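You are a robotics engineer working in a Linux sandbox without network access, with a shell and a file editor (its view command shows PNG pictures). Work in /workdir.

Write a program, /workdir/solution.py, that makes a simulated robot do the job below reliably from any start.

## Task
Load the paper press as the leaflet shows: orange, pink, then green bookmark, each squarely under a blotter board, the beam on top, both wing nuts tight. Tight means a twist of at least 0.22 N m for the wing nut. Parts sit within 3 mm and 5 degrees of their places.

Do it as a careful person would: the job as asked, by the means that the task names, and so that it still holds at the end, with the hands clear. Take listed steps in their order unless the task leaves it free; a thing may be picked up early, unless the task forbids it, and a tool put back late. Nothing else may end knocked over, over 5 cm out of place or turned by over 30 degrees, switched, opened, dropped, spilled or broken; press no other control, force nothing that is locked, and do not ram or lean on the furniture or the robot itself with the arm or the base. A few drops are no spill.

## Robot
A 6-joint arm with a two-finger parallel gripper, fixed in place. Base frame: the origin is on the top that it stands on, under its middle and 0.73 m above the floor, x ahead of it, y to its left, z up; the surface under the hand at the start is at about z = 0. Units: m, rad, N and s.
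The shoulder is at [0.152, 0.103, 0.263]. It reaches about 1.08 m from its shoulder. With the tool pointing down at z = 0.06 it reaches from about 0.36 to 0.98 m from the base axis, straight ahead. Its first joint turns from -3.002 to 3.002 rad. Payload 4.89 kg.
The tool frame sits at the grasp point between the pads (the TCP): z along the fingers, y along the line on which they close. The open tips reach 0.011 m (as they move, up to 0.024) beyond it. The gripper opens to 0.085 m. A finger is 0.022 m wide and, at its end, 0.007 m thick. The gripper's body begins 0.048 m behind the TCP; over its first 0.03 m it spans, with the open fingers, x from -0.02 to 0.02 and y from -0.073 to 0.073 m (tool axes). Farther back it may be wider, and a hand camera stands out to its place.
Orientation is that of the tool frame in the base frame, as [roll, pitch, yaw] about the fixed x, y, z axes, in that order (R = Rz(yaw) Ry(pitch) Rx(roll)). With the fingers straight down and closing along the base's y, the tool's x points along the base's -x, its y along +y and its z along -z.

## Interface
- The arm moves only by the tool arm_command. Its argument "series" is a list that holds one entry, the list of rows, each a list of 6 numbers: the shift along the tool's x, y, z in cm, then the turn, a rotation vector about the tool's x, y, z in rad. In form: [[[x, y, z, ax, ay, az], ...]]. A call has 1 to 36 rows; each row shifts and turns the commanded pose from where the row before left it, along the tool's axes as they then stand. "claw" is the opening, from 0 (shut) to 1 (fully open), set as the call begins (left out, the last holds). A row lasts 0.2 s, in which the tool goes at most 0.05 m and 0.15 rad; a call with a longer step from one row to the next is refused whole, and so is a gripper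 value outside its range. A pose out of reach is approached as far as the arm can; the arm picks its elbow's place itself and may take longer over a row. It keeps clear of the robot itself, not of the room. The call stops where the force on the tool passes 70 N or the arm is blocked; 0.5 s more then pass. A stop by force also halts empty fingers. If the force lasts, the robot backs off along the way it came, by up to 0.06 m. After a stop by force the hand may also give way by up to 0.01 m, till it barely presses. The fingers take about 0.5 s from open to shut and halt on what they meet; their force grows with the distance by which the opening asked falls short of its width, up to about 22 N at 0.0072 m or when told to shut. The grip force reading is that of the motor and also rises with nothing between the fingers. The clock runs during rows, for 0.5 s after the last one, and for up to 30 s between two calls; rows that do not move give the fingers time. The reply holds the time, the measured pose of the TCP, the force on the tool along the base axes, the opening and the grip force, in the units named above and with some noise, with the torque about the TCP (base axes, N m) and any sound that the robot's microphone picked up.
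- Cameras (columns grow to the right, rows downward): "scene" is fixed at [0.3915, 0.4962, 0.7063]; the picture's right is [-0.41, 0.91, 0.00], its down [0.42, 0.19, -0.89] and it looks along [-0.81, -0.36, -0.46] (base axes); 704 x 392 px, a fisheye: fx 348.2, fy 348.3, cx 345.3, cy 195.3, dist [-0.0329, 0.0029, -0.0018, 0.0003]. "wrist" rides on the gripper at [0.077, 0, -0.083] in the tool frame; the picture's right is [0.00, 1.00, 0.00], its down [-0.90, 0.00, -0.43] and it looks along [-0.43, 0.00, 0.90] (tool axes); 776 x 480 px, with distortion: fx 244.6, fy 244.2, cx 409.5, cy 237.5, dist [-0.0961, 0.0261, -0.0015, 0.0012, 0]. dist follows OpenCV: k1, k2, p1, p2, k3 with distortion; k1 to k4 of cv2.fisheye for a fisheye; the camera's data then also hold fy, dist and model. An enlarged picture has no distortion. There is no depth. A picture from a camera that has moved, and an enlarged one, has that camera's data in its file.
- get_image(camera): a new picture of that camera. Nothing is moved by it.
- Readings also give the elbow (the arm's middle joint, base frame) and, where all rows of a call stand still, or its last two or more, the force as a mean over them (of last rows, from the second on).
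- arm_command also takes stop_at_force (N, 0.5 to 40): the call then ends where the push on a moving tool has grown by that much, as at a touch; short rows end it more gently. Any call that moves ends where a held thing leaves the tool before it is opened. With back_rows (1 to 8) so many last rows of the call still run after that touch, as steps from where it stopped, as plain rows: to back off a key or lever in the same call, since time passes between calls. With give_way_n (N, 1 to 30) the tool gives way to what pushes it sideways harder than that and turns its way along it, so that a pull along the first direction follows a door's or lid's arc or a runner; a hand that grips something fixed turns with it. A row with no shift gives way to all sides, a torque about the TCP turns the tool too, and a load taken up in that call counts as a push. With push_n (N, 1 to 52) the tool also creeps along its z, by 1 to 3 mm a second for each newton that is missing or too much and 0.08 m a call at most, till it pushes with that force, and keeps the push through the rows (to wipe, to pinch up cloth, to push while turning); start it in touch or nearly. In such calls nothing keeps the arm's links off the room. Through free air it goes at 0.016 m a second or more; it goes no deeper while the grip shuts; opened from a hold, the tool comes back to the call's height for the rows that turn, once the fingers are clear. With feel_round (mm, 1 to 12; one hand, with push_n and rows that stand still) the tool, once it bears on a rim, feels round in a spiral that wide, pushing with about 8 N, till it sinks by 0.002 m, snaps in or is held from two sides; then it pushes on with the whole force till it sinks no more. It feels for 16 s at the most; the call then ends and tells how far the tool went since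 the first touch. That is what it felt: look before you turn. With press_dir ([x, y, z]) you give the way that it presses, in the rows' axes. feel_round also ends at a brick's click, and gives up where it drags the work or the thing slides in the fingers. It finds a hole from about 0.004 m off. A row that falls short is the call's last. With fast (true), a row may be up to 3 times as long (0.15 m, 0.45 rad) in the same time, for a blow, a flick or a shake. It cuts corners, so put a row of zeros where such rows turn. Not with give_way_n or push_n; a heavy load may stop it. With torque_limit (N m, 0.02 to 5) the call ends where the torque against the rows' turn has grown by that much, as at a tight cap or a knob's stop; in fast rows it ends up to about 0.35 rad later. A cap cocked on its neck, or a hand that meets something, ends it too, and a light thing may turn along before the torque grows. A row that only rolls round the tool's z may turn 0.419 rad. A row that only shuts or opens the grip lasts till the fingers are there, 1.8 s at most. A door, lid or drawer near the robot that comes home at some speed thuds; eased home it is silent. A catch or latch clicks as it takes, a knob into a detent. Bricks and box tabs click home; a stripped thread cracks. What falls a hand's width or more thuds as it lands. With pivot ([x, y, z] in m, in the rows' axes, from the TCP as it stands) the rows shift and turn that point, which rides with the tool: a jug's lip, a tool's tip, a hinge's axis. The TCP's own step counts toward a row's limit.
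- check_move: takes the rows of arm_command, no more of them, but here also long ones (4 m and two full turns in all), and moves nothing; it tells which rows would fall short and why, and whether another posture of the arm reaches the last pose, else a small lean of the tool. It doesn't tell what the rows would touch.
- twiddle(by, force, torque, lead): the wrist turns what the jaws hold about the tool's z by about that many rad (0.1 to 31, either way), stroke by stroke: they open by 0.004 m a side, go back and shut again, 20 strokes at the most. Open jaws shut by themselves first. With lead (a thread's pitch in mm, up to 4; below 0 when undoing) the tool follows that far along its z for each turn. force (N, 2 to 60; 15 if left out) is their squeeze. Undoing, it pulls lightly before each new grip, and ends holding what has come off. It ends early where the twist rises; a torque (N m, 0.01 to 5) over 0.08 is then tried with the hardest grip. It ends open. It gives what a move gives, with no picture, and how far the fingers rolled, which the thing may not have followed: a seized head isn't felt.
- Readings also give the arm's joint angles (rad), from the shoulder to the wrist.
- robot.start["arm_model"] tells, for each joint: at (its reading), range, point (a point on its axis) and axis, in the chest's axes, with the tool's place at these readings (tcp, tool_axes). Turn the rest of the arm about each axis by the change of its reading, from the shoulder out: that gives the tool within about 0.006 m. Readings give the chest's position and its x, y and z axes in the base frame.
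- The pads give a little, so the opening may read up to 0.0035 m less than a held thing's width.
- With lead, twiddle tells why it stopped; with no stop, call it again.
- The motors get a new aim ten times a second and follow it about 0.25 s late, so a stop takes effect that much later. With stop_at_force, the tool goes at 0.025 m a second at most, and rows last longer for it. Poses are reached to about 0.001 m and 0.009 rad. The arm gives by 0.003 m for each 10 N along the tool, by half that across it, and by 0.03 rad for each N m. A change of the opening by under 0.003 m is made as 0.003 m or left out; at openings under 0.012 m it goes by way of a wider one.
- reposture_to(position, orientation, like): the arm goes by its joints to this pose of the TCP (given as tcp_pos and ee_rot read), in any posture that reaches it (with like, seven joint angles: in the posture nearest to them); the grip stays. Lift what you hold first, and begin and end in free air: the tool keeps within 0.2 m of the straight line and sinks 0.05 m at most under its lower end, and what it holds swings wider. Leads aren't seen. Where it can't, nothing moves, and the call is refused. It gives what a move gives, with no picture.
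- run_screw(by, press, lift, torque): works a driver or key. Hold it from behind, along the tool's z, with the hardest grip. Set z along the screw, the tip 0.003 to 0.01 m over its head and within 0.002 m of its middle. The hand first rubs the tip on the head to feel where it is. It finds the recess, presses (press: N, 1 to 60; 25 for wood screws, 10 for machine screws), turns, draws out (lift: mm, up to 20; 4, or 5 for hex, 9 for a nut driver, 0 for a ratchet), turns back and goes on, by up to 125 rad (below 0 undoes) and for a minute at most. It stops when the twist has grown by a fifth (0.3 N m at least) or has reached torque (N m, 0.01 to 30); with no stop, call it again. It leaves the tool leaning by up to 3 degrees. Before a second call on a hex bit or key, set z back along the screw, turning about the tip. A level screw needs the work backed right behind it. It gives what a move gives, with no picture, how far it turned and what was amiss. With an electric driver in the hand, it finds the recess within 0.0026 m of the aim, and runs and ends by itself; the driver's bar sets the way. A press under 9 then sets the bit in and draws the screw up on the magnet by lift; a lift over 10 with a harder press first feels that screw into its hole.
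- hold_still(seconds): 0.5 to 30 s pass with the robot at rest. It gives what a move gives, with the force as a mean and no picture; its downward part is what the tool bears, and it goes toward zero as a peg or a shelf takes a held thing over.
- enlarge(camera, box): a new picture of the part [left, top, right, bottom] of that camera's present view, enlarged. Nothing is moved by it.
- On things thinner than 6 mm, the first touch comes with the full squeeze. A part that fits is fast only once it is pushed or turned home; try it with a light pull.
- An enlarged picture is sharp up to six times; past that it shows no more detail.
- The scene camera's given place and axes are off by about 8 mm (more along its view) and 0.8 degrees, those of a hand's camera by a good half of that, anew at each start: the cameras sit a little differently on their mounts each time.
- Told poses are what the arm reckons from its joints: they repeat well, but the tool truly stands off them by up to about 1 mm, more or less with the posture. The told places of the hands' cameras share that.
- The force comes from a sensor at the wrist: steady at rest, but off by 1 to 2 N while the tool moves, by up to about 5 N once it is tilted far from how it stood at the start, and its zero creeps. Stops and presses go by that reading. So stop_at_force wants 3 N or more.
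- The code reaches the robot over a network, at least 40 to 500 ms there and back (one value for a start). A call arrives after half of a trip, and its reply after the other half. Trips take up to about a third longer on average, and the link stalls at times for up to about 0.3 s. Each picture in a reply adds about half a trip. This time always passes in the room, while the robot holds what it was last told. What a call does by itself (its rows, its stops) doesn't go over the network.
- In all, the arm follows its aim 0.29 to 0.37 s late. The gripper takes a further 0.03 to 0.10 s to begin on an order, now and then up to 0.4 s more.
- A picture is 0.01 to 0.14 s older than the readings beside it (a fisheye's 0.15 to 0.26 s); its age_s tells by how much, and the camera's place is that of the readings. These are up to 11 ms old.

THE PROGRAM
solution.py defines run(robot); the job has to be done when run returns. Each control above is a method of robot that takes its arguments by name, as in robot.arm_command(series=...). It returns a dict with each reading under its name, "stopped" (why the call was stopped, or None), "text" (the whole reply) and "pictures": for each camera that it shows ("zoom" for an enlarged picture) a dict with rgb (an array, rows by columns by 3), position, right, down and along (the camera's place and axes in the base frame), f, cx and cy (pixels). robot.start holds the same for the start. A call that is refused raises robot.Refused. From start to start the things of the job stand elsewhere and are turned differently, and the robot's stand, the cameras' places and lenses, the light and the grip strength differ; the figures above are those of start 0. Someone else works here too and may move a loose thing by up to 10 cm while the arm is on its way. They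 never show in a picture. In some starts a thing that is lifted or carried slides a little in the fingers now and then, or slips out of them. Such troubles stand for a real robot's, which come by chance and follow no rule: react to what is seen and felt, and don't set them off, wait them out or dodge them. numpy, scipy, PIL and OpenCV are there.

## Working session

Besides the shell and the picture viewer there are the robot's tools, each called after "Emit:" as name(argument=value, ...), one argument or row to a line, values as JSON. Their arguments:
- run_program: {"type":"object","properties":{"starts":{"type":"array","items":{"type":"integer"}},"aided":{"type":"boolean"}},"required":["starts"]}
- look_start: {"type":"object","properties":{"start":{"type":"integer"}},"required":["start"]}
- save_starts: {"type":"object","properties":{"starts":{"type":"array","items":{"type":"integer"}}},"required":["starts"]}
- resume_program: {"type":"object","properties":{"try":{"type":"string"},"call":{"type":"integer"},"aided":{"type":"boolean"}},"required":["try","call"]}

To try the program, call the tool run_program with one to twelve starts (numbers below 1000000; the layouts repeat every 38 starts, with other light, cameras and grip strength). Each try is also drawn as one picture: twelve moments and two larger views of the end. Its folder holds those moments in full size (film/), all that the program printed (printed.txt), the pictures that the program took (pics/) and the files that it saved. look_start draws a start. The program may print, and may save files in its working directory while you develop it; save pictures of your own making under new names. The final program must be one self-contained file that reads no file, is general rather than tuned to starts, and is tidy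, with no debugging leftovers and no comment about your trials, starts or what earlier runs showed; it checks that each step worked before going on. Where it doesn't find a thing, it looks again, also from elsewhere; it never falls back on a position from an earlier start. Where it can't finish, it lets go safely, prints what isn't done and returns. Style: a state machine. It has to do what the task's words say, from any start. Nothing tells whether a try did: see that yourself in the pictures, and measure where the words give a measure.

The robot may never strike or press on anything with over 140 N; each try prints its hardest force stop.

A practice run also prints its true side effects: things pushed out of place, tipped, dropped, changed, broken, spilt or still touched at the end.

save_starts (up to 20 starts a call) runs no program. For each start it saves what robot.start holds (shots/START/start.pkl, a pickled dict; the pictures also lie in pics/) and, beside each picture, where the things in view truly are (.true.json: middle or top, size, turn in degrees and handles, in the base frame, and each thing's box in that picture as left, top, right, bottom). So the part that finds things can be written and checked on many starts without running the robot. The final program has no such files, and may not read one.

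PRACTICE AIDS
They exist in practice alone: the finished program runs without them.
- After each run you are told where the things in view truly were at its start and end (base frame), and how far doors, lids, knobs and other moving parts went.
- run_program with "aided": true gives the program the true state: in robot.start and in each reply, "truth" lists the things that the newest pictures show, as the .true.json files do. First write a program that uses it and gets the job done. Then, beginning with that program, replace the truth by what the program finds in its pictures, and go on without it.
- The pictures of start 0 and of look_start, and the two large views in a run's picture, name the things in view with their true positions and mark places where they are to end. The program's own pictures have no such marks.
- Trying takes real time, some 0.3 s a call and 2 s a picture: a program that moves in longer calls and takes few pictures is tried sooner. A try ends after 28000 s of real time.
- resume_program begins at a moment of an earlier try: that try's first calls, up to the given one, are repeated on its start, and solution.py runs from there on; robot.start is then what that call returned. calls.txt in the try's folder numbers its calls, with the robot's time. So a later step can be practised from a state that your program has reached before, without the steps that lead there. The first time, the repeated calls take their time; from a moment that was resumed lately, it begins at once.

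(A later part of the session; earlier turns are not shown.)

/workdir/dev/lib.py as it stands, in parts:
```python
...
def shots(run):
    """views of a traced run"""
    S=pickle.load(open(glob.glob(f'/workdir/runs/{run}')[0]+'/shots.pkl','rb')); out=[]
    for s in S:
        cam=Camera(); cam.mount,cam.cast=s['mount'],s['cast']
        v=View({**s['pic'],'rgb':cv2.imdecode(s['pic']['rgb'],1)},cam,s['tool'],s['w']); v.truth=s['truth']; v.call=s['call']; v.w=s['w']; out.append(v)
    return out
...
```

```bash
cd /workdir; cat src/50_plan.py src/60_job.py
```

```text
# ---------------------------------------------------------------- room for the hand

CAMERA_BOX = ((0.03, -0.024, -0.125), (0.095, 0.024, -0.078))
WRIST_BOXES = [((-0.04, -0.04, -0.19), (0.04, 0.04, -0.15)), ((-0.055, -0.055, -0.29), (0.055, 0.055, -0.19))]
BACK_LIMIT = (pose((0.455, 0, 0), turn(Y * 0.35)), (0, -2, -0.1), (0.2, 2, 0.29))      # keeps off the leaflet's slope
TIP_FLATS = np.array([(-0.0205, 0, 0.0155), (0.0205, 0, 0.0155)])       # where a nut's wings are widest
NUT_SPAN = 0.041
STANDING_LEAN = -1.2        # the tool's lean as it stands a nut on the table
FALLS_UPRIGHT = 0.62        # a nut let go at up to this tilt drops onto its hub


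def box_surface(low, high, spacing):
    axes = [np.linspace(a, b, int(np.ceil((b - a) / spacing)) + 1) for a, b in zip(low, high)]
    points = np.stack(np.meshgrid(*axes), -1).reshape(-1, 3)
    return points[(np.isclose(points, low) | np.isclose(points, high)).any(1)]


@functools.lru_cache
def hand_points(opening):
    boxes = hand_boxes(opening) + [CAMERA_BOX] + WRIST_BOXES
    return np.vstack([box_surface(low, high, 0.004 if high[2] > 0 else 0.007 if high[2] > -0.07 else 0.02)
                      for low, high in boxes])


def clearance(points, boxes):
    """About the least distance from the points to the boxes (frame, low corner, high corner)."""
    least = 1.0
    for frame, low, high in boxes:
        local = apply(inverse(frame), points)
        beyond = np.maximum(low - local, local - high).T
        least = min(least, np.maximum(np.maximum(beyond[0], beyond[1]), beyond[2]).min())
        if least < 0:
            break
    return least


def room_for(hand, grip, obstacles):
    """The least room that the hand has as it comes in to a pose."""
    room = clearance(apply(grip, hand), obstacles)
    return room if room < 0 else min(room, clearance(apply(grip @ pose((0, 0, -0.02)), hand), obstacles))


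def box_under(frame, kind, margin=0.0):
    """A flat part with all that is under it."""
    low, high = part_box(kind)
    return frame, (low[0], low[1] - margin, -0.2), (high[0], high[1] + margin, 0)


def post_box(frame, x, y, radius, top):
    return frame, (x - radius, y - radius, -0.05), (x + radius, y + radius, top)


def nut_box(place):
    return pose(place), (-0.022, -0.022, -0.03), (0.022, 0.022, 0.013)


def is_upright(nut):
    return tilt_of(nut) < 0.3


class NutGrip:
    """A way to take a nut: from wing tip to wing tip, or across the wings merely to move it."""

    def __init__(self, nut, quarter, skew, lean, slide, depth, gap):
        self.by_tips, self.upright = quarter % 2 == 1, is_upright(nut)
        axes = pointing_down(yaw_of(nut) + quarter * np.pi / 2 + skew, lean)
        points = apply(nut, NUT_POINTS)
        across = points @ axes[:, 1]
        self.span = np.ptp(across)
        self.opening, reach = round(self.span + gap, 3), finger_reach(self.span)
        holds = apply(nut, TIP_FLATS if self.by_tips else [(0, 0, 0.008 if self.upright else 0.021)])
        middle = holds.mean(0)
        tool = pose(middle + axes @ (slide, across.min() + self.span / 2 - middle @ axes[:, 1], depth - reach), axes)
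        lowest = apply(tool, [(x, 0, reach) for x in (-0.011, 0.011)])[:, 2].min()
        self.tool = shifted(tool, Z * max(max(points[:, 2].min(), 0) + 0.001 - lowest, 0))
        self.held = inverse(self.tool) @ nut
        holds = apply(inverse(self.tool), holds)
        bite = reach + WING_T / 2 - holds[:, 2].max()
        self.holds = bite > 0.0015 and np.abs(holds[:, 0]).max() < 0.0105
        self.stands_it = self.by_tips and self.held[0, 2] > 0.3     # the wings point to the camera's side
        self.merit = 150 * min(bite, 0.008) + 100 * gap - 10 * abs(skew)
        if self.upright:
            self.merit += 4 * self.by_tips - 10 * abs(lean) - 100 * abs(slide)
        else:
            left_over = tilt_of(pose(rotation=pointing_down(0, STANDING_LEAN)) @ self.held)
            self.merit += (self.stands_it * (1.5 + (left_over < FALLS_UPRIGHT))
                           - 2 * abs(lean) - 60 * abs(slide - 0.003 * self.stands_it))


def nut_grips(nut, obstacles):
    """The grips on a nut that touch nothing else, the best first; room adds to a grip's merit."""
    choices = itertools.product(range(4), (0, 0.15, -0.15, 0.3, -0.3), (0, 0.2, -0.2, 0.35, -0.35),
                                (0, -0.003, 0.003, -0.006, 0.006), (0.008, 0.004, 0), (0.008, 0.005))
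    waiting = sorted((grip for grip in (NutGrip(nut, *choice) for choice in choices) if grip.holds),
                     key=lambda grip: grip.merit)
    free = []
    while waiting or free:
        if free and (not waiting or free[-1].merit >= waiting[-1].merit):
            yield free.pop()
            continue
        grip = waiting.pop()
        room = room_for(hand_points(grip.opening), grip.tool, obstacles)
        if room > 0.0003:
            grip.merit -= 500 * max(0.004 - room, 0)
            free = sorted(free + [grip], key=lambda grip: grip.merit)


# ---------------------------------------------------------------- the job

WORK_MIDDLE = np.array([0.24, -0.53, 0.0])
LOOKOUTS = ((0, 0), (0, 0.25), (0, -0.28), (-0.22, -0.05), (-0.18, -0.3))      # about that middle
TIP_DEPTH = {"board": 0.007, "beam": 0.013, **dict.fromkeys(BOOKMARKS, 0.0045)}
PARKING = [(x, y) for x in (0.06, 0.01, 0.11) for y in (-0.51, -0.6, -0.55, -0.64)]


class Job:
    def __init__(self, robot):
        self.arm = Arm(robot)
        self.press = None           # the base's top face
        self.layers = 0             # how many parts of STACK lie in the press
        self.standing = []          # nuts that were seen to stand on their hubs
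        self.tight = 0              # how many nuts are tight
        self.overviews = []
        self.rests = []             # boxes round the parts on their rails
        self.beam_rest = self.beam = None
        self.brass = []             # places where a nut may lie
        self.lead = None            # where to look first for the thing in work
        self.part = self.nut = None     # where that thing lay before it was taken
        self.held = None            # its pose in the tool frame
        self.grip = None
        self.bad_grips = []

    # ---- what is known

    @property
    def kind(self):
        return STACK[self.layers]

    @property
    def stacked(self):
        return self.layers == len(STACK)

    def seat(self, layers, lift=0.0):
        """Where the top face of so many layers belongs."""
        return self.press @ pose((0, 0, stack_height(layers) + lift))

    def press_boxes(self):
        boxes = [box_under(self.press, "base")]
        boxes += [box_under(self.seat(n), kind) for n, kind in enumerate(STACK[:self.layers], 1) if kind not in BOOKMARKS]
        return boxes + [post_box(self.press, x, 0, NUT_SPAN / 2 if n < self.tight else STUD_R, STUD_TOP + 0.008 * (n < self.tight))
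                        for n, x in enumerate(STUDS[:, 0])]

    def obstacles(self, nut):
        """What the hand has to miss as it takes or leaves a nut."""
        middle = apply(nut, NUT_MIDDLE)
        boxes = self.press_boxes() + self.rests + [BACK_LIMIT]
        boxes += [nut_box(place) for place in self.brass if np.linalg.norm((place - middle)[:2]) > 0.025]
        if self.beam_rest is not None:
            pegs = [post_box(self.beam_rest, x, 0.028, 0.0035, 0.008) for x in (-0.05, 0.05)]
            boxes += [box_under(self.beam_rest, "beam rest")] + pegs
            if not self.stacked:
                boxes.append(box_under(self.beam, "beam"))
        return boxes

    def is_untried(self, tool):
        changes = (change_between(tool, bad) for bad in self.bad_grips)
        return all(np.linalg.norm(c[:3]) > 0.0028 or np.linalg.norm(c[3:]) > 0.12 for c in changes)

    # ---- looking

    def overview(self, index):
        """A picture from one of the lookouts, taken once until forgotten."""
        while len(self.overviews) <= index:
            middle = WORK_MIDDLE + (*LOOKOUTS[len(self.overviews)], 0)
            self.arm.visit(pose(middle + (0.09, 0, 0.33), pointing_down(np.pi, -0.4)), FULL_OPENING)
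            self.overviews.append((self.arm.zoom(middle + box_corners((-0.24, -0.26, 0), (0.24, 0.26, 0))), middle))
        return self.overviews[index]

    def sightings(self, kind, heights, lookouts=range(len(LOOKOUTS))):
        """Places of a kind of part, from one lookout after another."""
        for view, middle in map(self.overview, lookouts):
            yield from find_parts(view, kind, middle, (0.24, 0.3), heights)

    def brass_seen(self, index):
        """Places off the press where a lookout shows brass."""
        view, middle = self.overview(index)
        return [place for place in brass_spots(view, middle, (0.26, 0.28), 0.012)
                if clearance([place], self.press_boxes() + [BACK_LIMIT]) > 0]

    def hover(self, frame, opening):
        """Puts the camera over a flat part."""
        level = flat_pose(frame[:3, 3], yaw_of(frame))
        self.arm.visit(level @ pose((-0.012, 0, max(0.115, 0.14 - frame[2, 3])), pointing_down(0)), opening)

    def press_points(self):
        studs = box_corners((-0.105, -0.01, STUD_TOP), (0.105, 0.01, STUD_TOP))
        return np.vstack([around(self.press, "base", 0.006), apply(self.press, studs)])

    def fit_press(self, view, seed, reaches=(3, 1.5, 1)):
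        return Fit([view], PressEdges(stack_height(min(self.layers + 1, len(STACK)))), seed, LYING, reaches)

    def check_press(self):
        """Measures the press anew from above, and looks round for it if it is not where it was."""
        for _ in range(3):
            self.arm.visit(self.press @ pose((-0.018, 0, 0.135), pointing_down(0)), None if self.arm.holds else 0.07)
            view = self.arm.zoom(self.press_points())
            fit = self.fit_press(view, self.press)
            if fit.score > 0.5 and (fit.sides > 0.45).sum() >= 3:
                self.press = fit.frame
                return view
            wide = self.arm.look()
            seeds = search(wide, PressEdges(0), self.press[:3, 3], 0.14, self.press[2, 3], 12)
            fits = [self.fit_press(wide, same_way_round(seed), (8, 5, 3, 1.5, 1)) for seed in seeds]
            self.press = max(fits, key=lambda fit: fit.score * fit.seen ** 0.5).frame
        raise Setback("the press is not to be seen")

    def press_is_unchanged(self):
        """A look from beside the press, since a held part would hide it from above."""
        self.arm.travel(self.press @ pose((-0.012, 0.105, 0.11), pointing_down(0)), step=0.035)
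        fit = self.fit_press(self.arm.zoom(self.press_points()), self.press)
        return fit.score > 0.5 and np.abs(apply(fit.frame, STUDS) - apply(self.press, STUDS)).max() < 0.002

    def is_seated(self, view, layers, tolerance):
        """Whether a picture of the press shows the top one of so many layers in its place."""
        kind, seat = STACK[layers - 1], self.seat(layers)
        fit = Fit([view], MODEL[kind], seat, LYING, (3, 1.5, 1))
        corners = box_corners(*part_box(kind))
        error = np.abs(apply(inverse(seat) @ fit.frame, corners) - corners).max()
        return fit.score > 0.5 and looks_like(kind, view, fit.frame) and error < tolerance + 0.001 * (kind not in BOOKMARKS)

    def inspect(self, kind, guess):
        """The pose of a loose part at or near a guess, from close above it; None if it is not there."""
        for _ in range(4):
            self.hover(guess, SIZE[kind][1] + 0.016)
            view = self.arm.zoom(around(guess, kind, 0.014))
            fit = fit_part(view, kind, guess)
            if convincing(kind, view, fit) and apart(fit.frame, guess) < 0.012 and self.is_loose(kind, fit.frame):
                return fit.frame
            heights = {round(guess[2, 3], 3), SIZE[kind][2]}
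            found = [frame for frame in find_parts(self.arm.look(), kind, guess[:3, 3], 0.16, heights)
                     if self.is_loose(kind, frame)]
            if not found:
                return None
            guess = min(found, key=lambda frame: apart(frame, guess))
        return None

    def is_loose(self, kind, frame):
        """False for the press itself and for the boards that are already in it."""
        return kind != "board" or apart(frame, self.press) > 0.02 or (
            frame[2, 3] > self.seat(self.layers)[2, 3] + 0.005)

    def inspect_nut(self, place):
        """The pose of a nut near a place, from three sides; None if there is none."""
        for _ in range(2):
            views = []
            for offset in ((0.04, -0.06), (-0.04, -0.06), (0, 0.03)):
                self.arm.visit(pose((*place[:2] + offset, 0.135), pointing_down(np.pi / 2)), FULL_OPENING)
                views.append(self.arm.zoom(place + box_corners((-0.03, -0.03, -0.012), (0.03, 0.03, 0.012))))
                for frame, low, high in self.press_boxes()[:-2]:
                    views[-1].hide(apply(frame, box_corners((*low[:2], -0.008), high)))
            fit = find_nut(views, place)
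            if fit is not None and np.linalg.norm((apply(fit.frame, NUT_MIDDLE) - place)[:2]) < 0.018:
                return fit.frame
            spots = [spot for spot in brass_spots(self.arm.look(), place, 0.13, 0.012) if self.is_wanted(spot)]
            if not spots:
                return None
            place = min(spots, key=lambda spot: np.linalg.norm(spot - place))
        return None

    def is_wanted(self, place):
        """False for a nut that is on its stud and, until the stack is built, for one that stands ready."""
        ready = [] if self.stacked else self.standing
        return clearance([place], self.press_boxes()) > 0 and all(apart(pose(place), nut) > 0.025 for nut in ready)

    def measure_held(self):
        """Finds how the held flat part sits in the fingers; tells by how much that is news."""
        guess = self.arm.tool @ self.held
        view = self.arm.zoom(around(guess, self.kind, 0.008))
        changes = [(slide, 0, 0, 0, pitch, 0) for pitch in (0, -0.08, 0.08, -0.2, 0.2) for slide in (0, -0.008, 0.008)]
        best = None
        for change in changes:
            fit = Fit([view], MODEL[self.kind], nudged(guess, np.array(change)), HELD, (5, 3, 3, 1.5, 1))
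            if best is None or fit.score > best.score:
                best = fit
            if best.score > 0.85 and best.sides.min() > 0.4:
                break
        if best.score < 0.55:
            raise Setback(f"the {self.kind} is not seen in the fingers")
        before, self.held = self.held, inverse(self.arm.tool) @ best.frame
        return np.abs(apply(before, STUDS * (1, 1, 0)) - apply(self.held, STUDS * (1, 1, 0))).max()

    # ---- states: each does a step, checks it and names the next state

    def choose(self):
        if self.press is None:
            return self.find_press
        if self.layers == 0 and len(self.standing) < 2:
            return self.find_nut
        if not self.stacked:
            return self.find_part
        return self.find_nut if self.tight < 2 else self.finish

    def find_press(self):
        arm = self.arm
        arm.move(arm.within_reach(shifted(arm.tool, Z * max(0.35 - arm.tool[2, 3], 0))))
        arm.swing_toward(WORK_MIDDLE)
        arm.visit(pose(WORK_MIDDLE + (0.1, 0, 0.38), pointing_down(np.pi, -0.4)), FULL_OPENING)
        arm.camera.cast = colour_cast(arm.look(), WORK_MIDDLE)
        for self.press in self.sightings("base", [SIZE["base"][2]]):
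            self.press[2, 3] = SIZE["base"][2]
            views = []
            for *place, heading, lean in ((0, -0.08, 0.14, 0, 0), (0, 0.1, 0.14, 0, 0), (-0.03, 0, 0.14, np.pi / 2, 0),
                                          (0.02, 0, 0.2, 0, -0.4), (0, 0, 0.14, -np.pi / 2, 0), (-0.01, 0, 0.12, 0, 0)):
                arm.visit(self.press @ pose(place, pointing_down(heading, lean)))
                views.append(arm.zoom(self.press_points()))
            self.press = calibrate(arm.camera, views, self.press)
            if self.press is not None:
                self.press = self.fit_press(views[-1], self.press).frame
                return self.survey
        self.press = None
        raise Setback("the press was not found")

    def survey(self):
        """Notes what stands round the nuts."""
        self.rests = [box_under(frame, kind, 0.014) for kind in ("board", *BOOKMARKS)
                      for frame in self.sightings(kind, [SIZE[kind][2] + RAIL_TOP], [1 + (kind == "board")])
                      if self.is_loose(kind, frame)]
        self.brass = self.brass_seen(0)
        guess = next(self.sightings("beam", [0.026]), None)
        self.beam = None if guess is None else self.inspect("beam", guess)
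        if self.beam is not None:
            self.beam_rest = self.beam @ pose((0, 0.03, -SIZE["beam"][2]))
        return self.choose

    # ---- states for the flat parts

    def find_part(self):
        kind = self.kind
        leads = [] if self.lead is None else [self.lead]
        self.lead = None
        for guess in itertools.chain(leads, self.sightings(kind, [SIZE[kind][2] + 0.012])):
            if self.is_loose(kind, guess):
                self.part = self.inspect(kind, guess)
                if self.part is not None:
                    return self.take_part
        raise Setback(f"the {kind} was not found")

    def grips_for(self, kind):
        """Tool poses on a flat part, the best first; the later ones serve at the ends of the arm's reach."""
        height = finger_reach(SIZE[kind][1]) - TIP_DEPTH[kind]
        easier = np.sign(self.part[:2, 0] @ self.part[:2, 3]) * (1 if np.linalg.norm(self.part[:2, 3]) < 0.6 else -1)
        for lean in (0, 0.07, 0.14, 0.22, 0.3):
            for along in (0, 0.025, -0.025, 0.066, -0.066) if kind in BOOKMARKS else (0, 0.02, -0.02, 0.035, -0.035):
                yield self.part @ pose((easier * along, 0, height), pointing_down(0, easier * lean))

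    def take_part(self):
        arm, kind = self.arm, self.kind
        width = SIZE[kind][1]
        grip = next((g for g in self.grips_for(kind) if self.is_untried(g) and arm.can_come_to(g)), None)
        if grip is None:
            raise Setback(f"the {kind} is out of reach")
        self.bad_grips.append(grip)
        arm.come_to(grip, width + 0.010, TIP_DEPTH[kind] + 0.008)
        if arm.feel(grip):
            raise Setback(f"the fingers came down on something at the {kind}")
        arm.grip(width - 0.004 if kind in BOOKMARKS else 0)
        if abs(arm.opening - width + 0.0015) > 0.003 or not arm.holds:
            raise Setback(f"the fingers did not get the {kind}")
        self.bad_grips.pop()
        self.held = inverse(arm.tool) @ self.part
        arm.lift()
        return self.lay_part

    def align(self, lift, step):
        """Brings the held part that far over its seat, and again if it sits otherwise in the fingers."""
        for _ in range(3):
            self.arm.move(self.seat(self.layers + 1, lift) @ inverse(self.held), step=step, tolerance=0.0006)
            if self.measure_held() < 0.0007:
                return

    def lay_part(self):
        arm, kind = self.arm, self.kind
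        if not self.press_is_unchanged():
            raise Setback("the press has been moved")
        self.measure_held()
        over_studs = STUD_TOP - stack_height(self.layers)
        arm.travel(self.seat(self.layers + 1, over_studs + 0.02) @ inverse(self.held), step=0.03)
        if kind in BOOKMARKS:
            self.align(0.012, 0.015)
        else:
            self.align(over_studs + 0.004, 0.01)
            caught = arm.feel(self.seat(self.layers + 1, over_studs - 0.006) @ inverse(self.held), 3.5, 0.002)
            if caught or self.measure_held() > 0.002:
                raise Setback(f"the {kind} caught on a stud")
        seated = self.seat(self.layers + 1) @ inverse(self.held)
        for force in (4, 6, 8, 10):
            arm.feel(shifted(seated, -0.002 * Z), force)
            if arm.tool[2, 3] - seated[2, 3] < (0.008 if kind in BOOKMARKS else 0.003):
                break
        else:
            raise Setback(f"the {kind} did not go down")
        self.let_go(SIZE[kind][1] + 0.014)
        return self.check_layer

    def let_go(self, opening):
        self.arm.command([(0, 0, -0.0005, 0, 0, 0)])
        self.arm.grip(opening)
        self.held = None

    def check_layer(self):
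        if not self.is_seated(self.check_press(), self.layers + 1, 0.0018):
            self.lead = self.seat(self.layers + 1)
            raise Setback(f"the {self.kind} does not lie in its place")
        self.layers += 1
        return self.choose

    # ---- states for the nuts

    def find_nut(self):
        leads = [] if self.lead is None else [self.lead]
        self.lead = None
        known = [apply(nut, NUT_MIDDLE) for nut in leads + self.standing]
        seen = (place for index in range(len(LOOKOUTS)) for place in self.brass_seen(index))
        tried = []
        for place in itertools.chain(known, seen):
            if not self.is_wanted(place) or any(np.linalg.norm(place - other) < 0.015 for other in tried):
                continue
            tried.append(place)
            self.nut = self.inspect_nut(place)
            if self.nut is None:
                continue
            if is_upright(self.nut) and not self.stacked:
                self.standing.append(self.nut)
                return self.choose
            return self.take_nut
        raise Setback("a wing nut was not found")

    def take_nut(self):
        arm = self.arm
        obstacles = [box for box in self.obstacles(self.nut) if clearance([apply(self.nut, (0, 0, 0.004))], [box]) > 0]
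        grips = itertools.islice((g for g in nut_grips(self.nut, obstacles) if self.is_untried(g.tool)), 60)
        self.grip = grip = next((g for g in grips if arm.can_come_to(g.tool)), None)
        self.lead = self.nut
        if grip is None:
            raise Setback("there is no room to take a wing nut")
        self.bad_grips.append(grip.tool)
        arm.come_to(grip.tool, grip.opening, 0.022)
        if arm.feel(grip.tool, 4) and not arm.is_at(grip.tool, 0.0025):
            raise Setback("the fingers came down on something at a wing nut")
        arm.grip(grip.span - 0.005 if grip.by_tips else 0.008)
        if not arm.holds or (grip.by_tips and abs(arm.opening - grip.span + 0.001) > 0.004):
            raise Setback("the fingers did not get a wing nut")
        self.bad_grips.pop()
        self.held = inverse(arm.tool) @ self.nut
        self.standing = [nut for nut in self.standing if apart(nut, self.nut) > 0.025]
        self.brass = [place for place in self.brass if apart(pose(place), self.nut) > 0.03]
        arm.lift(0)
        return self.start_nut if self.stacked and grip.upright and grip.by_tips else self.park_nut

    def parking_poses(self):
        """Tool poses that set the held nut down in the open, upright or ready to be stood up."""
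        if self.grip.stands_it:
            turns = [pointing_down(np.pi / 2, STANDING_LEAN)]
        else:
            wings = self.nut[:3, 1 if self.grip.upright else 2]
            turns = [turn(Z * (heading - np.arctan2(wings[1], wings[0]))) @ self.grip.tool[:3, :3]
                     for heading in (np.pi / 2, np.pi, 0)]
        for axes, place in itertools.product(turns, PARKING):
            nut = pose(rotation=axes) @ self.held
            tool = pose((*place - apply(nut, NUT_MIDDLE)[:2], -apply(nut, NUT_POINTS)[:, 2].min()), axes)
            others = [nut_box(other) for other in self.brass]
            if (abs(self.arm.roll_at(tool)) < 2.9 and clearance([(*place, 0)], others) > 0.045
                    and clearance(apply(tool, hand_points(0.06)), others + self.rests + self.press_boxes()) > 0.008):
                yield tool

    def park_nut(self):
        arm = self.arm
        for tool in self.parking_poses():
            upright = pose((*tool[:2, 3], CLEAR_HEIGHT), pointing_down(heading_and_swing(tool)[0]))
            way = upright, shifted(tool, 0.05 * Z), shifted(tool, 0.012 * Z)
            if arm.reaches(*way, tool):
                break
        else:
            raise Setback("there is no room to set a wing nut down")
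        arm.travel(upright, step=0.035)
        arm.move(*way[1:], step=0.02)
        arm.feel(shifted(tool, -0.004 * Z), 3.5, 0.002)
        self.lead = arm.tool @ self.held
        self.brass.append(apply(self.lead, NUT_MIDDLE))
        self.let_go(arm.opening + 0.016)
        arm.move(shifted(arm.tool, 0.05 * Z), step=0.015)
        self.overviews = []
        return self.find_nut

    def start_nut(self):
        return None

    def finish(self):
        return None

    def recover(self):
        arm = self.arm
        if self.held is not None:
            fallen = arm.tool @ self.held
            self.lead = flat_pose((*fallen[:2, 3], 0.012), yaw_of(fallen))
            self.held = None
        arm.grip(min(max(arm.opening, 0.04) + 0.008, FULL_OPENING))
        arm.move(shifted(arm.tool, 0.03 * Z))
        self.overviews = []
        return self.choose


def run(robot):
    job = Job(robot)
    state, setbacks = job.choose, 0
    while state:
        try:
            state = state()
        except Setback as setback:
            setbacks += 1
            print("setback:", setback)
            if setbacks > 6:
                return
            state = job.recover
```

```bash
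cd /workdir; cat dev/trace.py dev/x_thread.py dev/lg.sh dev/lib.py dev/sub.py dev/show.py; ls runs; python tab.py | head -50
```

```text
# ---- dev tracing (not part of the final program)
import pickle as _pk, time as _t, traceback as _tb
_LOG=open('log.txt','w'); _SHOTS=[]
np.set_printoptions(precision=2,suppress=True,linewidth=200)
def _log(*a): print(*a,file=_LOG,flush=True)
def _fr(f): return '(%.1f %.1f %.1f|%.1f %.1f %.1f)'%(*(f[:3,3]*1e3),*np.degrees(rotvec_of(f[:3,:3] if f[2,2]>-.2 else f[:3,:3]@np.diag([1.,-1,-1]))))
def _sh(v):
    if isinstance(v,np.ndarray) and v.shape==(4,4): return _fr(v)
    if isinstance(v,(float,np.floating)): return '%.4f'%v
    if isinstance(v,(list,tuple)): return '['+' '.join(_sh(x) for x in v[:6])+']'
    if isinstance(v,Fit): return 'Fit%s s%.2f seen%.2f %s'%(_fr(v.frame),v.score,v.seen,v.sides)
    if isinstance(v,np.ndarray) and v.shape==(3,): return str(np.round(v*1e3))
    if callable(v): return getattr(v,'__name__','fn')
    return str(v)[:60] if isinstance(v,(str,int,bool,np.ndarray,np.bool_,type(None))) else type(v).__name__
_note=Arm.note; _N=[0,0.]
def _note2(s,r):
    _note(s,r); _N[1]=r['time_s']
    extra=[l for l in r['text'].split('\n') if l.split(':')[0] not in ('time_s','tcp_pos','ee_rot','ft_force','wrist_torque','gripper_width','grip_force','joint angles','elbow','chest position','chest axes',"joints allow a turn about the tool's z of")]
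    _log('      #%d t%.1f %s w%.1f g%.1f F%s Tz%.3f q6 %.2f %s'%(_N[0],r['time_s'],_fr(s.tool),s.opening*1e3,s.squeeze,s.force,s.torque[2],s.roll,' / '.join(extra)))
Arm.note=_note2
_vo=Arm.view_of
def _vo2(s,r):
    v=_vo(s,r); p=r['pictures'].get('zoom') or r['pictures']['wrist']; v.index=len(_SHOTS)
    _SHOTS.append(dict(pic={**p,'rgb':cv2.imencode('.png',np.asarray(p['rgb']))[1]},tool=s.tool.copy(),w=s.opening,mount=s.camera.mount.copy(),cast=s.camera.cast.copy(),truth=r.get('truth'),call=_N[0]))
    _log('      #%d picture %d'%(_N[0],v.index)); return v
Arm.view_of=_vo2
def _wrap(owner,name):
    f=getattr(owner,name) if not isinstance(owner,dict) else owner[name]
    def g(*a,**k):
        if not isinstance(owner,dict) and name not in _QUIET: _log('>',name,*[_sh(x) for x in a[1:]])
        t0=_t.process_time()
        try: r=f(*a,**k)
        except Setback as e: _log('  !',name,'SETBACK',e); raise
        x=''
        if name=='measure_held': x=_fr(a[0].held)
        if name=='take_nut': g_=a[0].grip; x='tips %s stands %s span %.4f %s'%(g_.by_tips,g_.stands_it,g_.span,_fr(g_.tool))
        if name=='check_press': x=_fr(a[0].press)
        _log('  <',name,_sh(r),x,'(%.1fs)'%(_t.process_time()-t0)); return r
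    g.__name__=name
    if isinstance(owner,dict): owner[name]=g
    else: setattr(owner,name,g)
_QUIET=('measure_held','check_press','press_is_unchanged','is_seated','brass_seen')
for _n,_f in list(vars(Job).items()):
    if callable(_f) and not _n.startswith('_') and _n not in ('seat','press_points','sightings','is_loose','grips_for','hover','overview','obstacles','stud','over_stud','press_boxes','fit_press','is_untried','is_wanted','choose','parking_poses','let_go'): _wrap(Job,_n)
for _n in ('find_parts','calibrate','find_nut','fit_nut','brass_spots'): _wrap(globals(),_n)
class _Count:
    def __init__(s,r): s._r=r; s.start=r.start; s.Refused=r.Refused
    def __getattr__(s,n):
        def f(**k): _N[0]+=1; return getattr(s._r,n)(**k)
        return f
def _freeze(o):
    if isinstance(o,(Job,Arm,Camera,View,NutGrip)):
        d={k:_freeze(v) for k,v in vars(o).items() if k not in ('robot','overviews','rgb','hidden') and not (k=='camera' and isinstance(o,View)) and not callable(v)}
        return ('OBJ',type(o).__name__,d)
    return copy.deepcopy(o)
def _thaw(o):
    if isinstance(o,tuple) and len(o)==3 and isinstance(o[0],str) and o[0]=='OBJ':
        x=object.__new__(globals()[o[1]]); x.__dict__.update({k:_thaw(v) for k,v in o[2].items()}); return x
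    return o
_STATES=[]; _RESUME=globals().get('_RESUME'); _JOB=[]
_init=Job.__init__
def _init2(s,robot):
    _JOB.append(s)
    if _RESUME is None: return _init(s,robot)
    class _NoArm:
        def __init__(s,r): pass
    A=globals()['Arm']; globals()['Arm']=_NoArm; _init(s,robot); globals()['Arm']=A
    s.__dict__.update(_thaw(_RESUME[2]).__dict__); a=s.arm; a.robot=robot; a.first_view.camera=a.camera; a.first_view.rgb=np.zeros((480,776,3)); _N[0]=_RESUME[0]
    first=getattr(s,_RESUME[1])
    def once():
        del s.choose; return first
    s.choose=once
Job.__init__=_init2
def _state(name):
    f=getattr(Job,name)
    def g(s):
        _STATES.append((_N[0],name,_freeze(s))); _log('== STATE',name,'at call',_N[0]); return f(s)
    g.__name__=name; setattr(Job,name,g)
for _n in list(vars(Job)):
    if _n.split('_')[0] in ('find','take','lay','park','start','finish','recover','drag','screw','tighten','put') or _n=='check_layer': _state(_n)
_run=run
def run(robot):
    try: _run(_Count(robot))
    except Exception: _log(_tb.format_exc()); print(_tb.format_exc()[-500:])
    finally:
        _pk.dump(_SHOTS,open('shots.pkl','wb')); _pk.dump(_STATES,open('states.pkl','wb'))
def _start_nut(self):
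    arm=self.arm
    self.check_press()
    stud=apply(self.press,STUDS[self.tight])
    v=arm.zoom(apply(arm.tool@self.held,box_corners((-.028,-.015,-.003),(.028,.015,.025))))
    g=arm.tool@self.held
    f=fit_nut([NutView(v,apply(g,NUT_MIDDLE))],[g],(0.001,0.003,0.002,0.2,0.02,0.02))
    print('held',change_between(g,f.frame)*1e3 if f else None, self.held[:3,3]*1e3)
    axes=pointing_down(yaw_of(self.press)+2.0)
    def at(h): return pose(stud+Z*h-axes@self.held[:3,3],axes)
    arm.travel(at(0.03)); arm.move(at(0.004),tolerance=.0005,step=.01)
    arm.zoom(stud+box_corners((-.03,-.03,-.014),(.03,.03,.03)))
    t=arm.feel(at(-0.008),4,.002)
    print('touch',t,(apply(arm.tool@self.held,(0,0,0))-stud)*1e3,arm.force)
    arm.zoom(stud+box_corners((-.03,-.03,-.014),(.03,.03,.03)))
    for k in range(9):
        arm.command([(0,0,0,0,0,.26)]*2,push_n=5,torque_limit=.3)
        print(k,(apply(arm.tool@self.held,(0,0,0))-stud)*1e3,arm.force,arm.torque,arm.roll,arm.stopped)
    arm.zoom(stud+box_corners((-.03,-.03,-.014),(.03,.03,.03)))
    return None
Job.start_nut=_start_nut
#!/bin/bash
# lg.sh RUN from to [all] : log between two calls
awk -v a=$2 -v b=$3 -v all=$4 '{ if (match($0,/^ +#[0-9]+/)) { n=substr($0,RSTART,RLENGTH); gsub(/[ #]/,"",n); n+=0; isn=1 } else isn=0; if (n>=a && n<=b && (all!="" || !isn || $0 ~ /stopped|reach|heard|picture/)) print }' /workdir/runs/$1*/log.txt | sed 's/the force on the tool changed by as much as was asked.*/FORCE/; s/; the commanded pose.*//; s/ mean force.*//; s/^ \+/ /' | cut -c1-200
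import sys,glob,pickle,time
sys.path.insert(0,'/workdir/dev')
for _f in sorted(glob.glob('/workdir/src/*.py')): exec(compile(open(_f).read(),_f,'exec'))
from mont import mont,pic
np.set_printoptions(precision=2,suppress=True,linewidth=170)
def mkview(r,cam): return View(pic(r),cam,pose(*r['tool']),r.get('w',.085))
def draw(view,fits,scale=1):
    im=cv2.resize(np.clip(view.rgb,0,255).astype(np.uint8),None,fx=scale,fy=scale)
    for f in fits:
        for m in f.matches:
            if m.view is view:
                u=view.project(apply(f.frame,m.points));ag=m.agree(f.frame)
                for p,a,v in zip(u,ag,m.visible): cv2.circle(im,tuple(np.round((p+.5)*scale-.5).astype(int)),1,(0,255,0) if a else (255,0,0) if v else (0,0,255),-1)
    return im
def data():
    for f in sorted(glob.glob('/workdir/runs/012_*/shots.pkl')): yield int(f.split('start')[1].split('/')[0]),pickle.load(open(f,'rb'))
NAME={'press base':'base','blotter board':'board','press beam':'beam','beam rest':'beam rest','orange bookmark':'orange','pink bookmark':'pink','green bookmark':'green'}
def truth(T,kind):
    return [flat_pose([*t['centre'][:2],{'base':.03,'beam rest':.008}.get(kind,t['foot_top_z'][1])],np.radians(t['yaw'])) for t in T if NAME.get(t['name'])==kind]
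def shots(run):
    """views of a traced run"""
    S=pickle.load(open(glob.glob(f'/workdir/runs/{run}')[0]+'/shots.pkl','rb')); out=[]
    for s in S:
        cam=Camera(); cam.mount,cam.cast=s['mount'],s['cast']
        v=View({**s['pic'],'rgb':cv2.imdecode(s['pic']['rgb'],1)},cam,s['tool'],s['w']); v.truth=s['truth']; v.call=s['call']; v.w=s['w']; out.append(v)
    return out
def F6(x,y,z,a,b,c): return pose(np.array([x,y,z])/1e3,turn(np.radians([a,b,c])))
def sub(p,*pairs):
    p='/workdir/'+p; s=open(p).read()
    for a,b in pairs:
        assert a in s,'MISSING: '+a
        s=s.replace(a,b)
    open(p,'w').write(s)
def between(p,a,b,new):
    """replace from marker a up to (not incl.) marker b"""
    p='/workdir/'+p; s=open(p).read(); i=s.index(a); j=s.index(b,i) if b else len(s)
    open(p,'w').write(s[:i]+new+s[j:])
exec(open('/workdir/dev/lib.py').read())
V=shots(sys.argv[1]); I=[int(i) for i in sys.argv[4:]]
mont([V[i].rgb for i in I],int(sys.argv[2]),'/workdir/pics/m.png',float(sys.argv[3]),I)
002_start1
004_start0
005_start0
006_start0
007_start10
007_start2
007_start28
008_start12
008_start13
008_start14
008_start19
008_start22
008_start23
008_start25
008_start3
008_start31
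008_start32
008_start37
008_start6
009_start11
010_start11
011_start11
012_start11
012_start12
012_start14
012_start19
012_start2
012_start23
012_start25
012_start28
013_start0
013_start11
014_start0
014_start11
015_start5
016_start11
016_start14
016_start5
017_start5
018_start11
018_start14
018_start5
019_start11
020_start11
020_start28
021_start1
021_start7
022_start7
023_start7
== 0 [0.5525, -0.258, 0.2765]
   board 208,-827 -88|board 289,-825 -88|board 371,-822 -88|green 222,-288 -78|orange 302,-271 -78|pink 383,-254 -78|base 251,-547 -87|beam 416,-512 -85|leaflet 570,-558 -91|nut 90,-628 -162 t90|nut 352,-668 -85 t90
== 1 [0.4103, -0.2311, 0.2817]
   board 227,-818 -87|board 309,-814 -87|board 391,-811 -87|green 235,-266 -94|orange 317,-272 -94|orange t-shirt 301,53 0|pink 399,-278 -94|base 241,-544 -92|beam 415,-530 -90|leaflet 556,-534 -89|shirt basket 310,50 0|nut 117,-386 -23 t90|nut 144,-603 -23 t90
== 2 [0.4142, -0.2478, 0.3082]
   board 215,-817 -83|board 296,-808 -83|board 378,-798 -83|green 210,-278 -91|orange 292,-280 -91|orange t-shirt 301,53 0|pink 374,-281 -91|base 245,-530 -90|beam 415,-530 -90|leaflet 560,-551 -91|shirt basket 310,50 0|nut 302,-628 91 t90|nut 333,-402 52 t90
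== 3 [0.1142, -0.6241, 0.258]
   board 227,-846 -79|board 308,-831 -79|board 388,-816 -79|green 216,-289 -77|orange 296,-270 -77|pink 376,-251 -77|base 246,-530 -87|beam 415,-530 -90|nut 131,-556 4 t90|nut 351,-439 69 t90
== 4 [0.1833, -0.567, 0.3039]
   board 214,-861 -95|board 296,-869 -95|board 377,-877 -95|green 222,-311 -103|orange 302,-330 -103|pink 381,-349 -103|base 241,-599 -90|beam 415,-580 -90|leaflet 571,-580 -91|nut 152,-652 -65 t90|nut 314,-588 103 t90
== 5 [-0.1775, -0.7554, 0.2766]
   board 224,-803 -82|board 305,-792 -82|board 386,-781 -82|green 210,-277 -87|orange 292,-273 -87|pink 374,-270 -87|base 245,-530 -90|beam 415,-530 -90|nut 159,-495 18 t90|nut 316,-472 -80 t90
== 6 [0.038, -0.4678, 0.3492]
   board 241,-762 -92|board 323,-765 -92|board 405,-768 -92|green 238,-229 -98|orange 319,-240 -98|pink 400,-251 -98|base 245,-480 -90|beam 415,-480 -90|nut 119,-385 102 t90|nut 340,-585 150 t90
== 7 [0.4291, -0.2309, 0.3095]
   board 237,-819 -94|board 319,-824 -94|board 401,-830 -94|green 237,-274 -90|orange 319,-274 -90|orange t-shirt 301,53 0|pink 401,-274 -90|base 245,-530 -90|beam 415,-530 -90|leaflet 562,-530 -89|shirt basket 310,50 0|nut 38,-641 144 t90|nut 118,-581 132 t90
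== 8 [0.3964, -0.4065, 0.3124]
   board 234,-772 -92|board 316,-774 -92|board 398,-777 -92|green 242,-237 -86|orange 324,-231 -86|pink 406,-224 -86|base 248,-485 -92|beam 415,-480 -90|leaflet 568,-453 -92|nut 111,-535 155 t90|nut 338,-615 -55 t90
== 9 [0.2439, -0.4982, 0.2971]
   board 237,-793 -96|board 319,-802 -96|board 400,-811 -96|green 207,-289 -87|orange 289,-285 -87|pink 371,-280 -87|base 245,-530 -90|beam 417,-509 -87|leaflet 565,-519 -91|nut 137,-475 -80 t90|nut 324,-525 121 t90
== 10 [0.3348, -0.3258, 0.2591]
   board 208,-797 -101|board 288,-813 -101|board 369,-829 -101|green 233,-280 -88|orange 315,-277 -88|orange t-shirt 301,53 0|pink 397,-274 -88|base 245,-530 -90|beam 415,-530 -90|leaflet 557,-526 -90|shirt basket 310,50 0|nut 332,-633 14 t90|nut 360,-385 4 t90
== 11 [0.172, -0.4208, 0.3412]
   board 219,-728 -86|board 301,-722 -86|board 383,-716 -86|green 212,-166 -95|orange 294,-173 -95|pink 376,-181 -95|base 256,-440 -89|beam 419,-428 -87|nut 70,-492 -33 t90|nut 135,-447 53 t90
== 12 [0.4575, -0.1925, 0.3206]
   board 245,-715 -89|board 327,-714 -89|board 409,-713 -89|green 208,-191 -86|orange 290,-186 -86|pink 372,-181 -86|base 245,-430 -90|beam 415,-430 -90|leaflet 565,-413 -90|nut 113,-503 173 t90|nut 337,-570 -174
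== 13 [0.5868, -0.2057, 0.3061]
   board 239,-741 -89|board 321,-739 -89|board 403,-737 -89|green 220,-227 -85|orange 302,-220 -85|pink 383,-213 -85|base 249,-483 -91|beam 416,-467 -92|leaflet 566,-497 -92|nut 347,-541 91 t90|nut 355,-464 -107 t90
== 14 [0.5267, -0.2486, 0.2679]
   board 212,-873 -95|board 294,-880 -95|board 375,-886 -95|green 227,-330 -94|orange 309,-336 -94|orange t-shirt 301,3 0|pink 390,-342 -94|base 245,-598 -89|beam 415,-580 -90|leaflet 564,-570 -92|shirt basket 310,0 0|nut 352,-552 70 t90|nut 357,-630 -90
== 15 [-0.1922, -0.7519, 0.3061]
   board 234,-808 -88|board 316,-805 -88|board 397,-802 -88|green 220,-271 -92|orange 301,-274 -92|pink 383,-278 -92|base 245,-530 -90|beam 419,-530 -95|nut 127,-700 166 t90|nut 337,-544 -89 t90
== 16 [-0.0071, -0.4738, 0.324]
   board 234,-731 -91|board 316,-732 -91|board 398,-733 -91|green 240,-189 -88|orange 322,-186 -88|pink 404,-183 -88|base 245,-430 -90|beam 416,-446 -95|nut 139,-496 -105 t90|nut 147,-394 -32 t90
== 17 [0.0311, -0.5939, 0.2779]
   board 221,-819 -93|board 303,-824 -93|board 385,-829 -93|green 234,-293 -86|orange 316,-288 -86|pink 398,-282 -86|base 240,-555 -90|beam 415,-530 -90|nut 33,-631 10 t90|nut 136,-619 -132 t90
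== 18 [0.1419, -0.5655, 0.3238]
   board 229,-819 -88|board 311,-817 -88|board 393,-814 -88|green 233,-285 -90|orange 315,-285 -90|pink 397,-285 -90|base 245,-530 -90|beam 417,-520 -88|nut 145,-359 -20 t90|nut 319,-608 -130 t90
== 19 [0.3123, -0.4551, 0.3351]
   board 234,-825 -93|board 316,-829 -93|board 398,-833 -93|green 216,-261 -99|orange 297,-274 -99|pink 378,-287 -99|base 245,-530 -90|beam 415,-530 -90|leaflet 564,-547 -89|nut 340,-396 -19|nut 358,-557 69 t90
== 20 [-0.1181, -0.7674, 0.2656]
   board 231,-796 -91|board 313,-798 -91|board 395,-799 -91|green 210,-296 -82|orange 291,-285 -82|pink 372,-274 -82|base 245,-530 -90|beam 415,-530 -90|nut 107,-638 -21 t90|nut 324,-654 58 t90
== 21 [0.3118, -0.4484, 0.3286]
   board 204,-816 -83|board 286,-806 -83|board 367,-796 -83|green 239,-268 -99|orange 320,-281 -99|pink 401,-293 -99|base 245,-530 -90|beam 417,-532 -95|leaflet 567,-517 -90|nut 93,-585 -79 t90|nut 326,-473 153 t90
== 22 [0.3955, -0.2951, 0.2972]
   board 242,-771 -87|board 324,-766 -87|board 405,-761 -87|green 216,-212 -97|orange 297,-221 -97|pink 379,-231 -97|base 245,-480 -90|beam 415,-480 -90|leaflet 572,-453 -90|nut 5,-611 -46 t90|nut 335,-368 121 t90
== 23 [0.1678, -0.4287, 0.3026]
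   board 220,-831 -88|board 302,-827 -88|board 384,-824 -88|green 237,-282 -85|orange 319,-275 -85|pink 401,-268 -85|base 245,-530 -90|beam 416,-555 -88|nut 328,-414 -26 t90|nut 343,-626 80 t90
== 24 [-0.0385, -0.5592, 0.2772]
   board 233,-805 -90|board 315,-805 -90|board 397,-806 -90|green 217,-284 -86|orange 299,-278 -86|pink 381,-272 -86|base 254,-546 -87|beam 415,-530 -90|nut 149,-434 1 t90|nut 356,-648 -97 t90Exception ignored on flushing sys.stdout:
BrokenPipeError: [Errno 32] Broken pipe
```

View /workdir/start0/pics/000_scene.png

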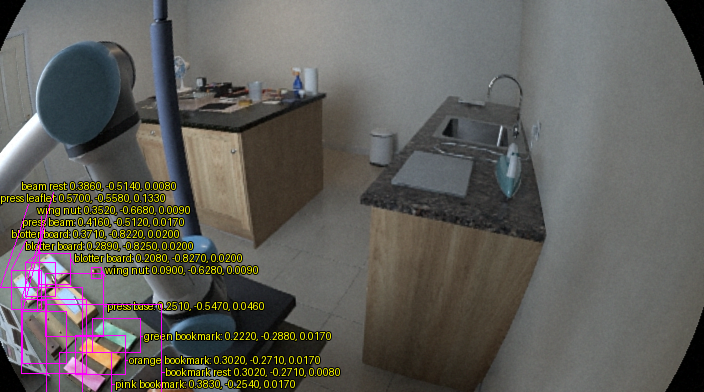

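```bash
cd /workdir; ls runs/023_start7 runs/023_start7/pics | head -40; cat runs/023_start7/log.txt | cut -c1-260 | tail -50; python dev/show.py 023_start7 3 0.6 $(python - <<'E'
import pickle
n=len(pickle.load(open('/workdir/runs/023_start7/shots.pkl','rb'))); print(*range(max(0,n-6),n))
E
)
```

```text
runs/023_start7:
calls.txt
film
film.png
log.txt
pics
printed.txt
shots.pkl
solution.py
states.pkl

runs/023_start7/pics:
294_zoom.json
294_zoom.png
296_zoom.json
296_zoom.png
298_zoom.json
298_zoom.png
300_zoom.json
300_zoom.png
310_zoom.json
310_zoom.png
311_zoom.json
311_zoom.png
315_zoom.json
315_zoom.png
317_zoom.json
317_zoom.png
328_zoom.json
328_zoom.png
  < check_press View (242.7 -531.1 29.8|0.0 0.0 89.9) (0.1s)
  < is_seated True  (0.0s)
  < check_layer choose  (0.1s)
== STATE find_nut at call 254
> find_nut
> inspect_nut [   9. -606.    9.]
      #255 t445.6 (47.9 -666.9 135.7|0.2 -0.1 90.0) w85.2 g0.1 F[0.8 0.3 0. ] Tz0.010 q6 -0.22 
      #256 picture 1
      #257 t447.6 (-31.4 -665.5 135.0|0.2 -0.0 90.0) w85.2 g0.0 F[0.7 0.1 0.1] Tz0.010 q6 -0.34 
      #258 picture 2
      #259 t449.8 (9.4 -576.1 134.6|0.3 0.1 90.0) w85.2 g0.1 F[0.  0.1 0.2] Tz0.020 q6 -0.32 
      #260 picture 3
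  < fit_nut Fit(8.7 -607.0 -0.9|-0.6 -3.6 -178.8) s0.73 seen1.00 [0.54 0.84 0.91]  (1.9s)
  < fit_nut Fit(8.6 -606.2 0.0|0.0 0.0 -178.2) s0.66 seen1.00 [0.66 0.61 0.7 ]  (0.1s)
  < find_nut Fit(8.6 -606.2 0.0|0.0 0.0 -178.2) s0.66 seen1.00 [0.66 0.61 0.7 ]  (2.6s)
  < inspect_nut (8.6 -606.2 0.0|0.0 0.0 -178.2)  (2.8s)
  < find_nut take_nut  (2.8s)
== STATE take_nut at call 260
> take_nut
      #262 t455.1 (8.9 -606.5 129.9|-0.2 0.1 91.7) w49.1 g0.0 F[-0.3  0.8  0.4] Tz0.040 q6 -0.34 
      #263 t457.1 (8.2 -605.9 51.9|-0.2 0.1 91.7) w49.1 g0.1 F[0.1 0.2 0.5] Tz0.040 q6 -0.34 
      #264 t459.4 (8.4 -606.3 29.4|-0.2 0.1 91.7) w49.1 g0.1 F[0.5 0.1 0.6] Tz0.040 q6 -0.34 
      #265 t461.1 (8.4 -606.4 29.6|-0.2 0.1 91.7) w40.8 g23.7 F[-0.1  0.   0.8] Tz0.040 q6 -0.34 mean force: [0.07, 0.05, 0.56]
      #266 t462.8 (8.4 -606.4 49.9|-0.2 0.1 91.7) w40.8 g24.4 F[ 0.5  0.  -0.6] Tz0.030 q6 -0.34 
      #267 t464.8 (8.0 -606.2 139.6|-0.2 0.1 91.7) w40.8 g41.1 F[ 0.  -0.2 -0.3] Tz0.040 q6 -0.34 
  < take_nut start_nut tips True stands False span 0.0410 (8.6 -606.2 29.9|0.0 0.0 91.8) (0.5s)
== STATE start_nut at call 267
> start_nut
      #268 t467.2 (242.7 -549.1 165.4|-0.1 0.2 90.1) w40.8 g40.4 F[-0.3 -0.1 -0.7] Tz0.010 q6 0.09 
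      #269 picture 4
  < check_press View (242.3 -531.0 29.8|0.0 0.0 89.8) (0.1s)
      #270 picture 5
  < fit_nut Fit(240.3 -549.6 135.4|6.9 -1.3 177.0) s0.87 seen0.54 [0.82 0.92 1.  ]  (0.1s)
      #271 t472.5 (242.5 -434.6 151.5|0.1 0.3 -155.9) w40.8 g40.9 F[ 0.5 -0.5 -0.2] Tz0.030 q6 -1.88 
      #272 t474.3 (242.9 -434.0 126.3|0.2 -0.2 -155.4) w40.8 g41.1 F[0.3 0.4 0.5] Tz0.030 q6 -1.89 
      #273 t475.6 (243.0 -433.8 125.2|0.2 -0.2 -155.4) w40.8 g40.8 F[0.3 0.6 0. ] Tz0.030 q6 -1.89 
      #274 picture 6
      #275 t477.6 (243.2 -433.9 121.8|0.2 -0.2 -155.4) w40.8 g41.0 F[0.5 0.1 1.1] Tz0.030 q6 -1.89 stopped in row 4: the force on the tool changed by as much as was asked; the commanded pose now lies on the row's line, as far along as the tool got
      #276 picture 7
      #277 t479.4 (243.2 -434.1 121.8|-0.2 0.1 174.4) w40.8 g41.3 F[0.2 1.  5.8] Tz0.040 q6 -1.36 
      #278 t480.8 (243.7 -434.1 121.4|-0.4 -0.0 144.9) w40.8 g40.6 F[1.5 0.9 4.5] Tz0.030 q6 -0.85 
      #279 t482.1 (243.8 -434.3 119.0|-0.2 -0.4 114.7) w40.8 g41.1 F[ 2.4  0.5 -0.2] Tz0.040 q6 -0.32 
      #280 t483.6 (243.6 -434.6 116.3|-0.1 -0.1 85.0) w40.8 g41.2 F[0.5 0.3 0.4] Tz0.020 q6 0.20 
      #281 t485.0 (243.4 -434.2 114.5|-0.2 -0.1 55.3) w40.8 g41.3 F[-0.4  0.8  3.4] Tz0.060 q6 0.72 
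      #282 t486.3 (243.1 -433.9 114.4|-0.2 -0.0 25.6) w40.8 g40.8 F[-0.5  2.   3.7] Tz0.080 q6 1.23 
      #283 t487.7 (243.2 -433.3 114.4|-0.2 0.0 -4.3) w40.8 g41.0 F[-0.8  4.5  4.6] Tz0.070 q6 1.76 
      #284 t489.0 (243.3 -432.9 114.3|-0.2 0.2 -34.0) w40.8 g41.2 F[-0.9  4.5  4.4] Tz0.090 q6 2.28 
      #285 t490.4 (243.3 -432.9 114.2|-0.1 0.2 -63.8) w40.8 g40.6 F[2.5 5.7 4.3] Tz0.060 q6 2.80 
      #286 picture 8
  < start_nut None  (0.5s)
```

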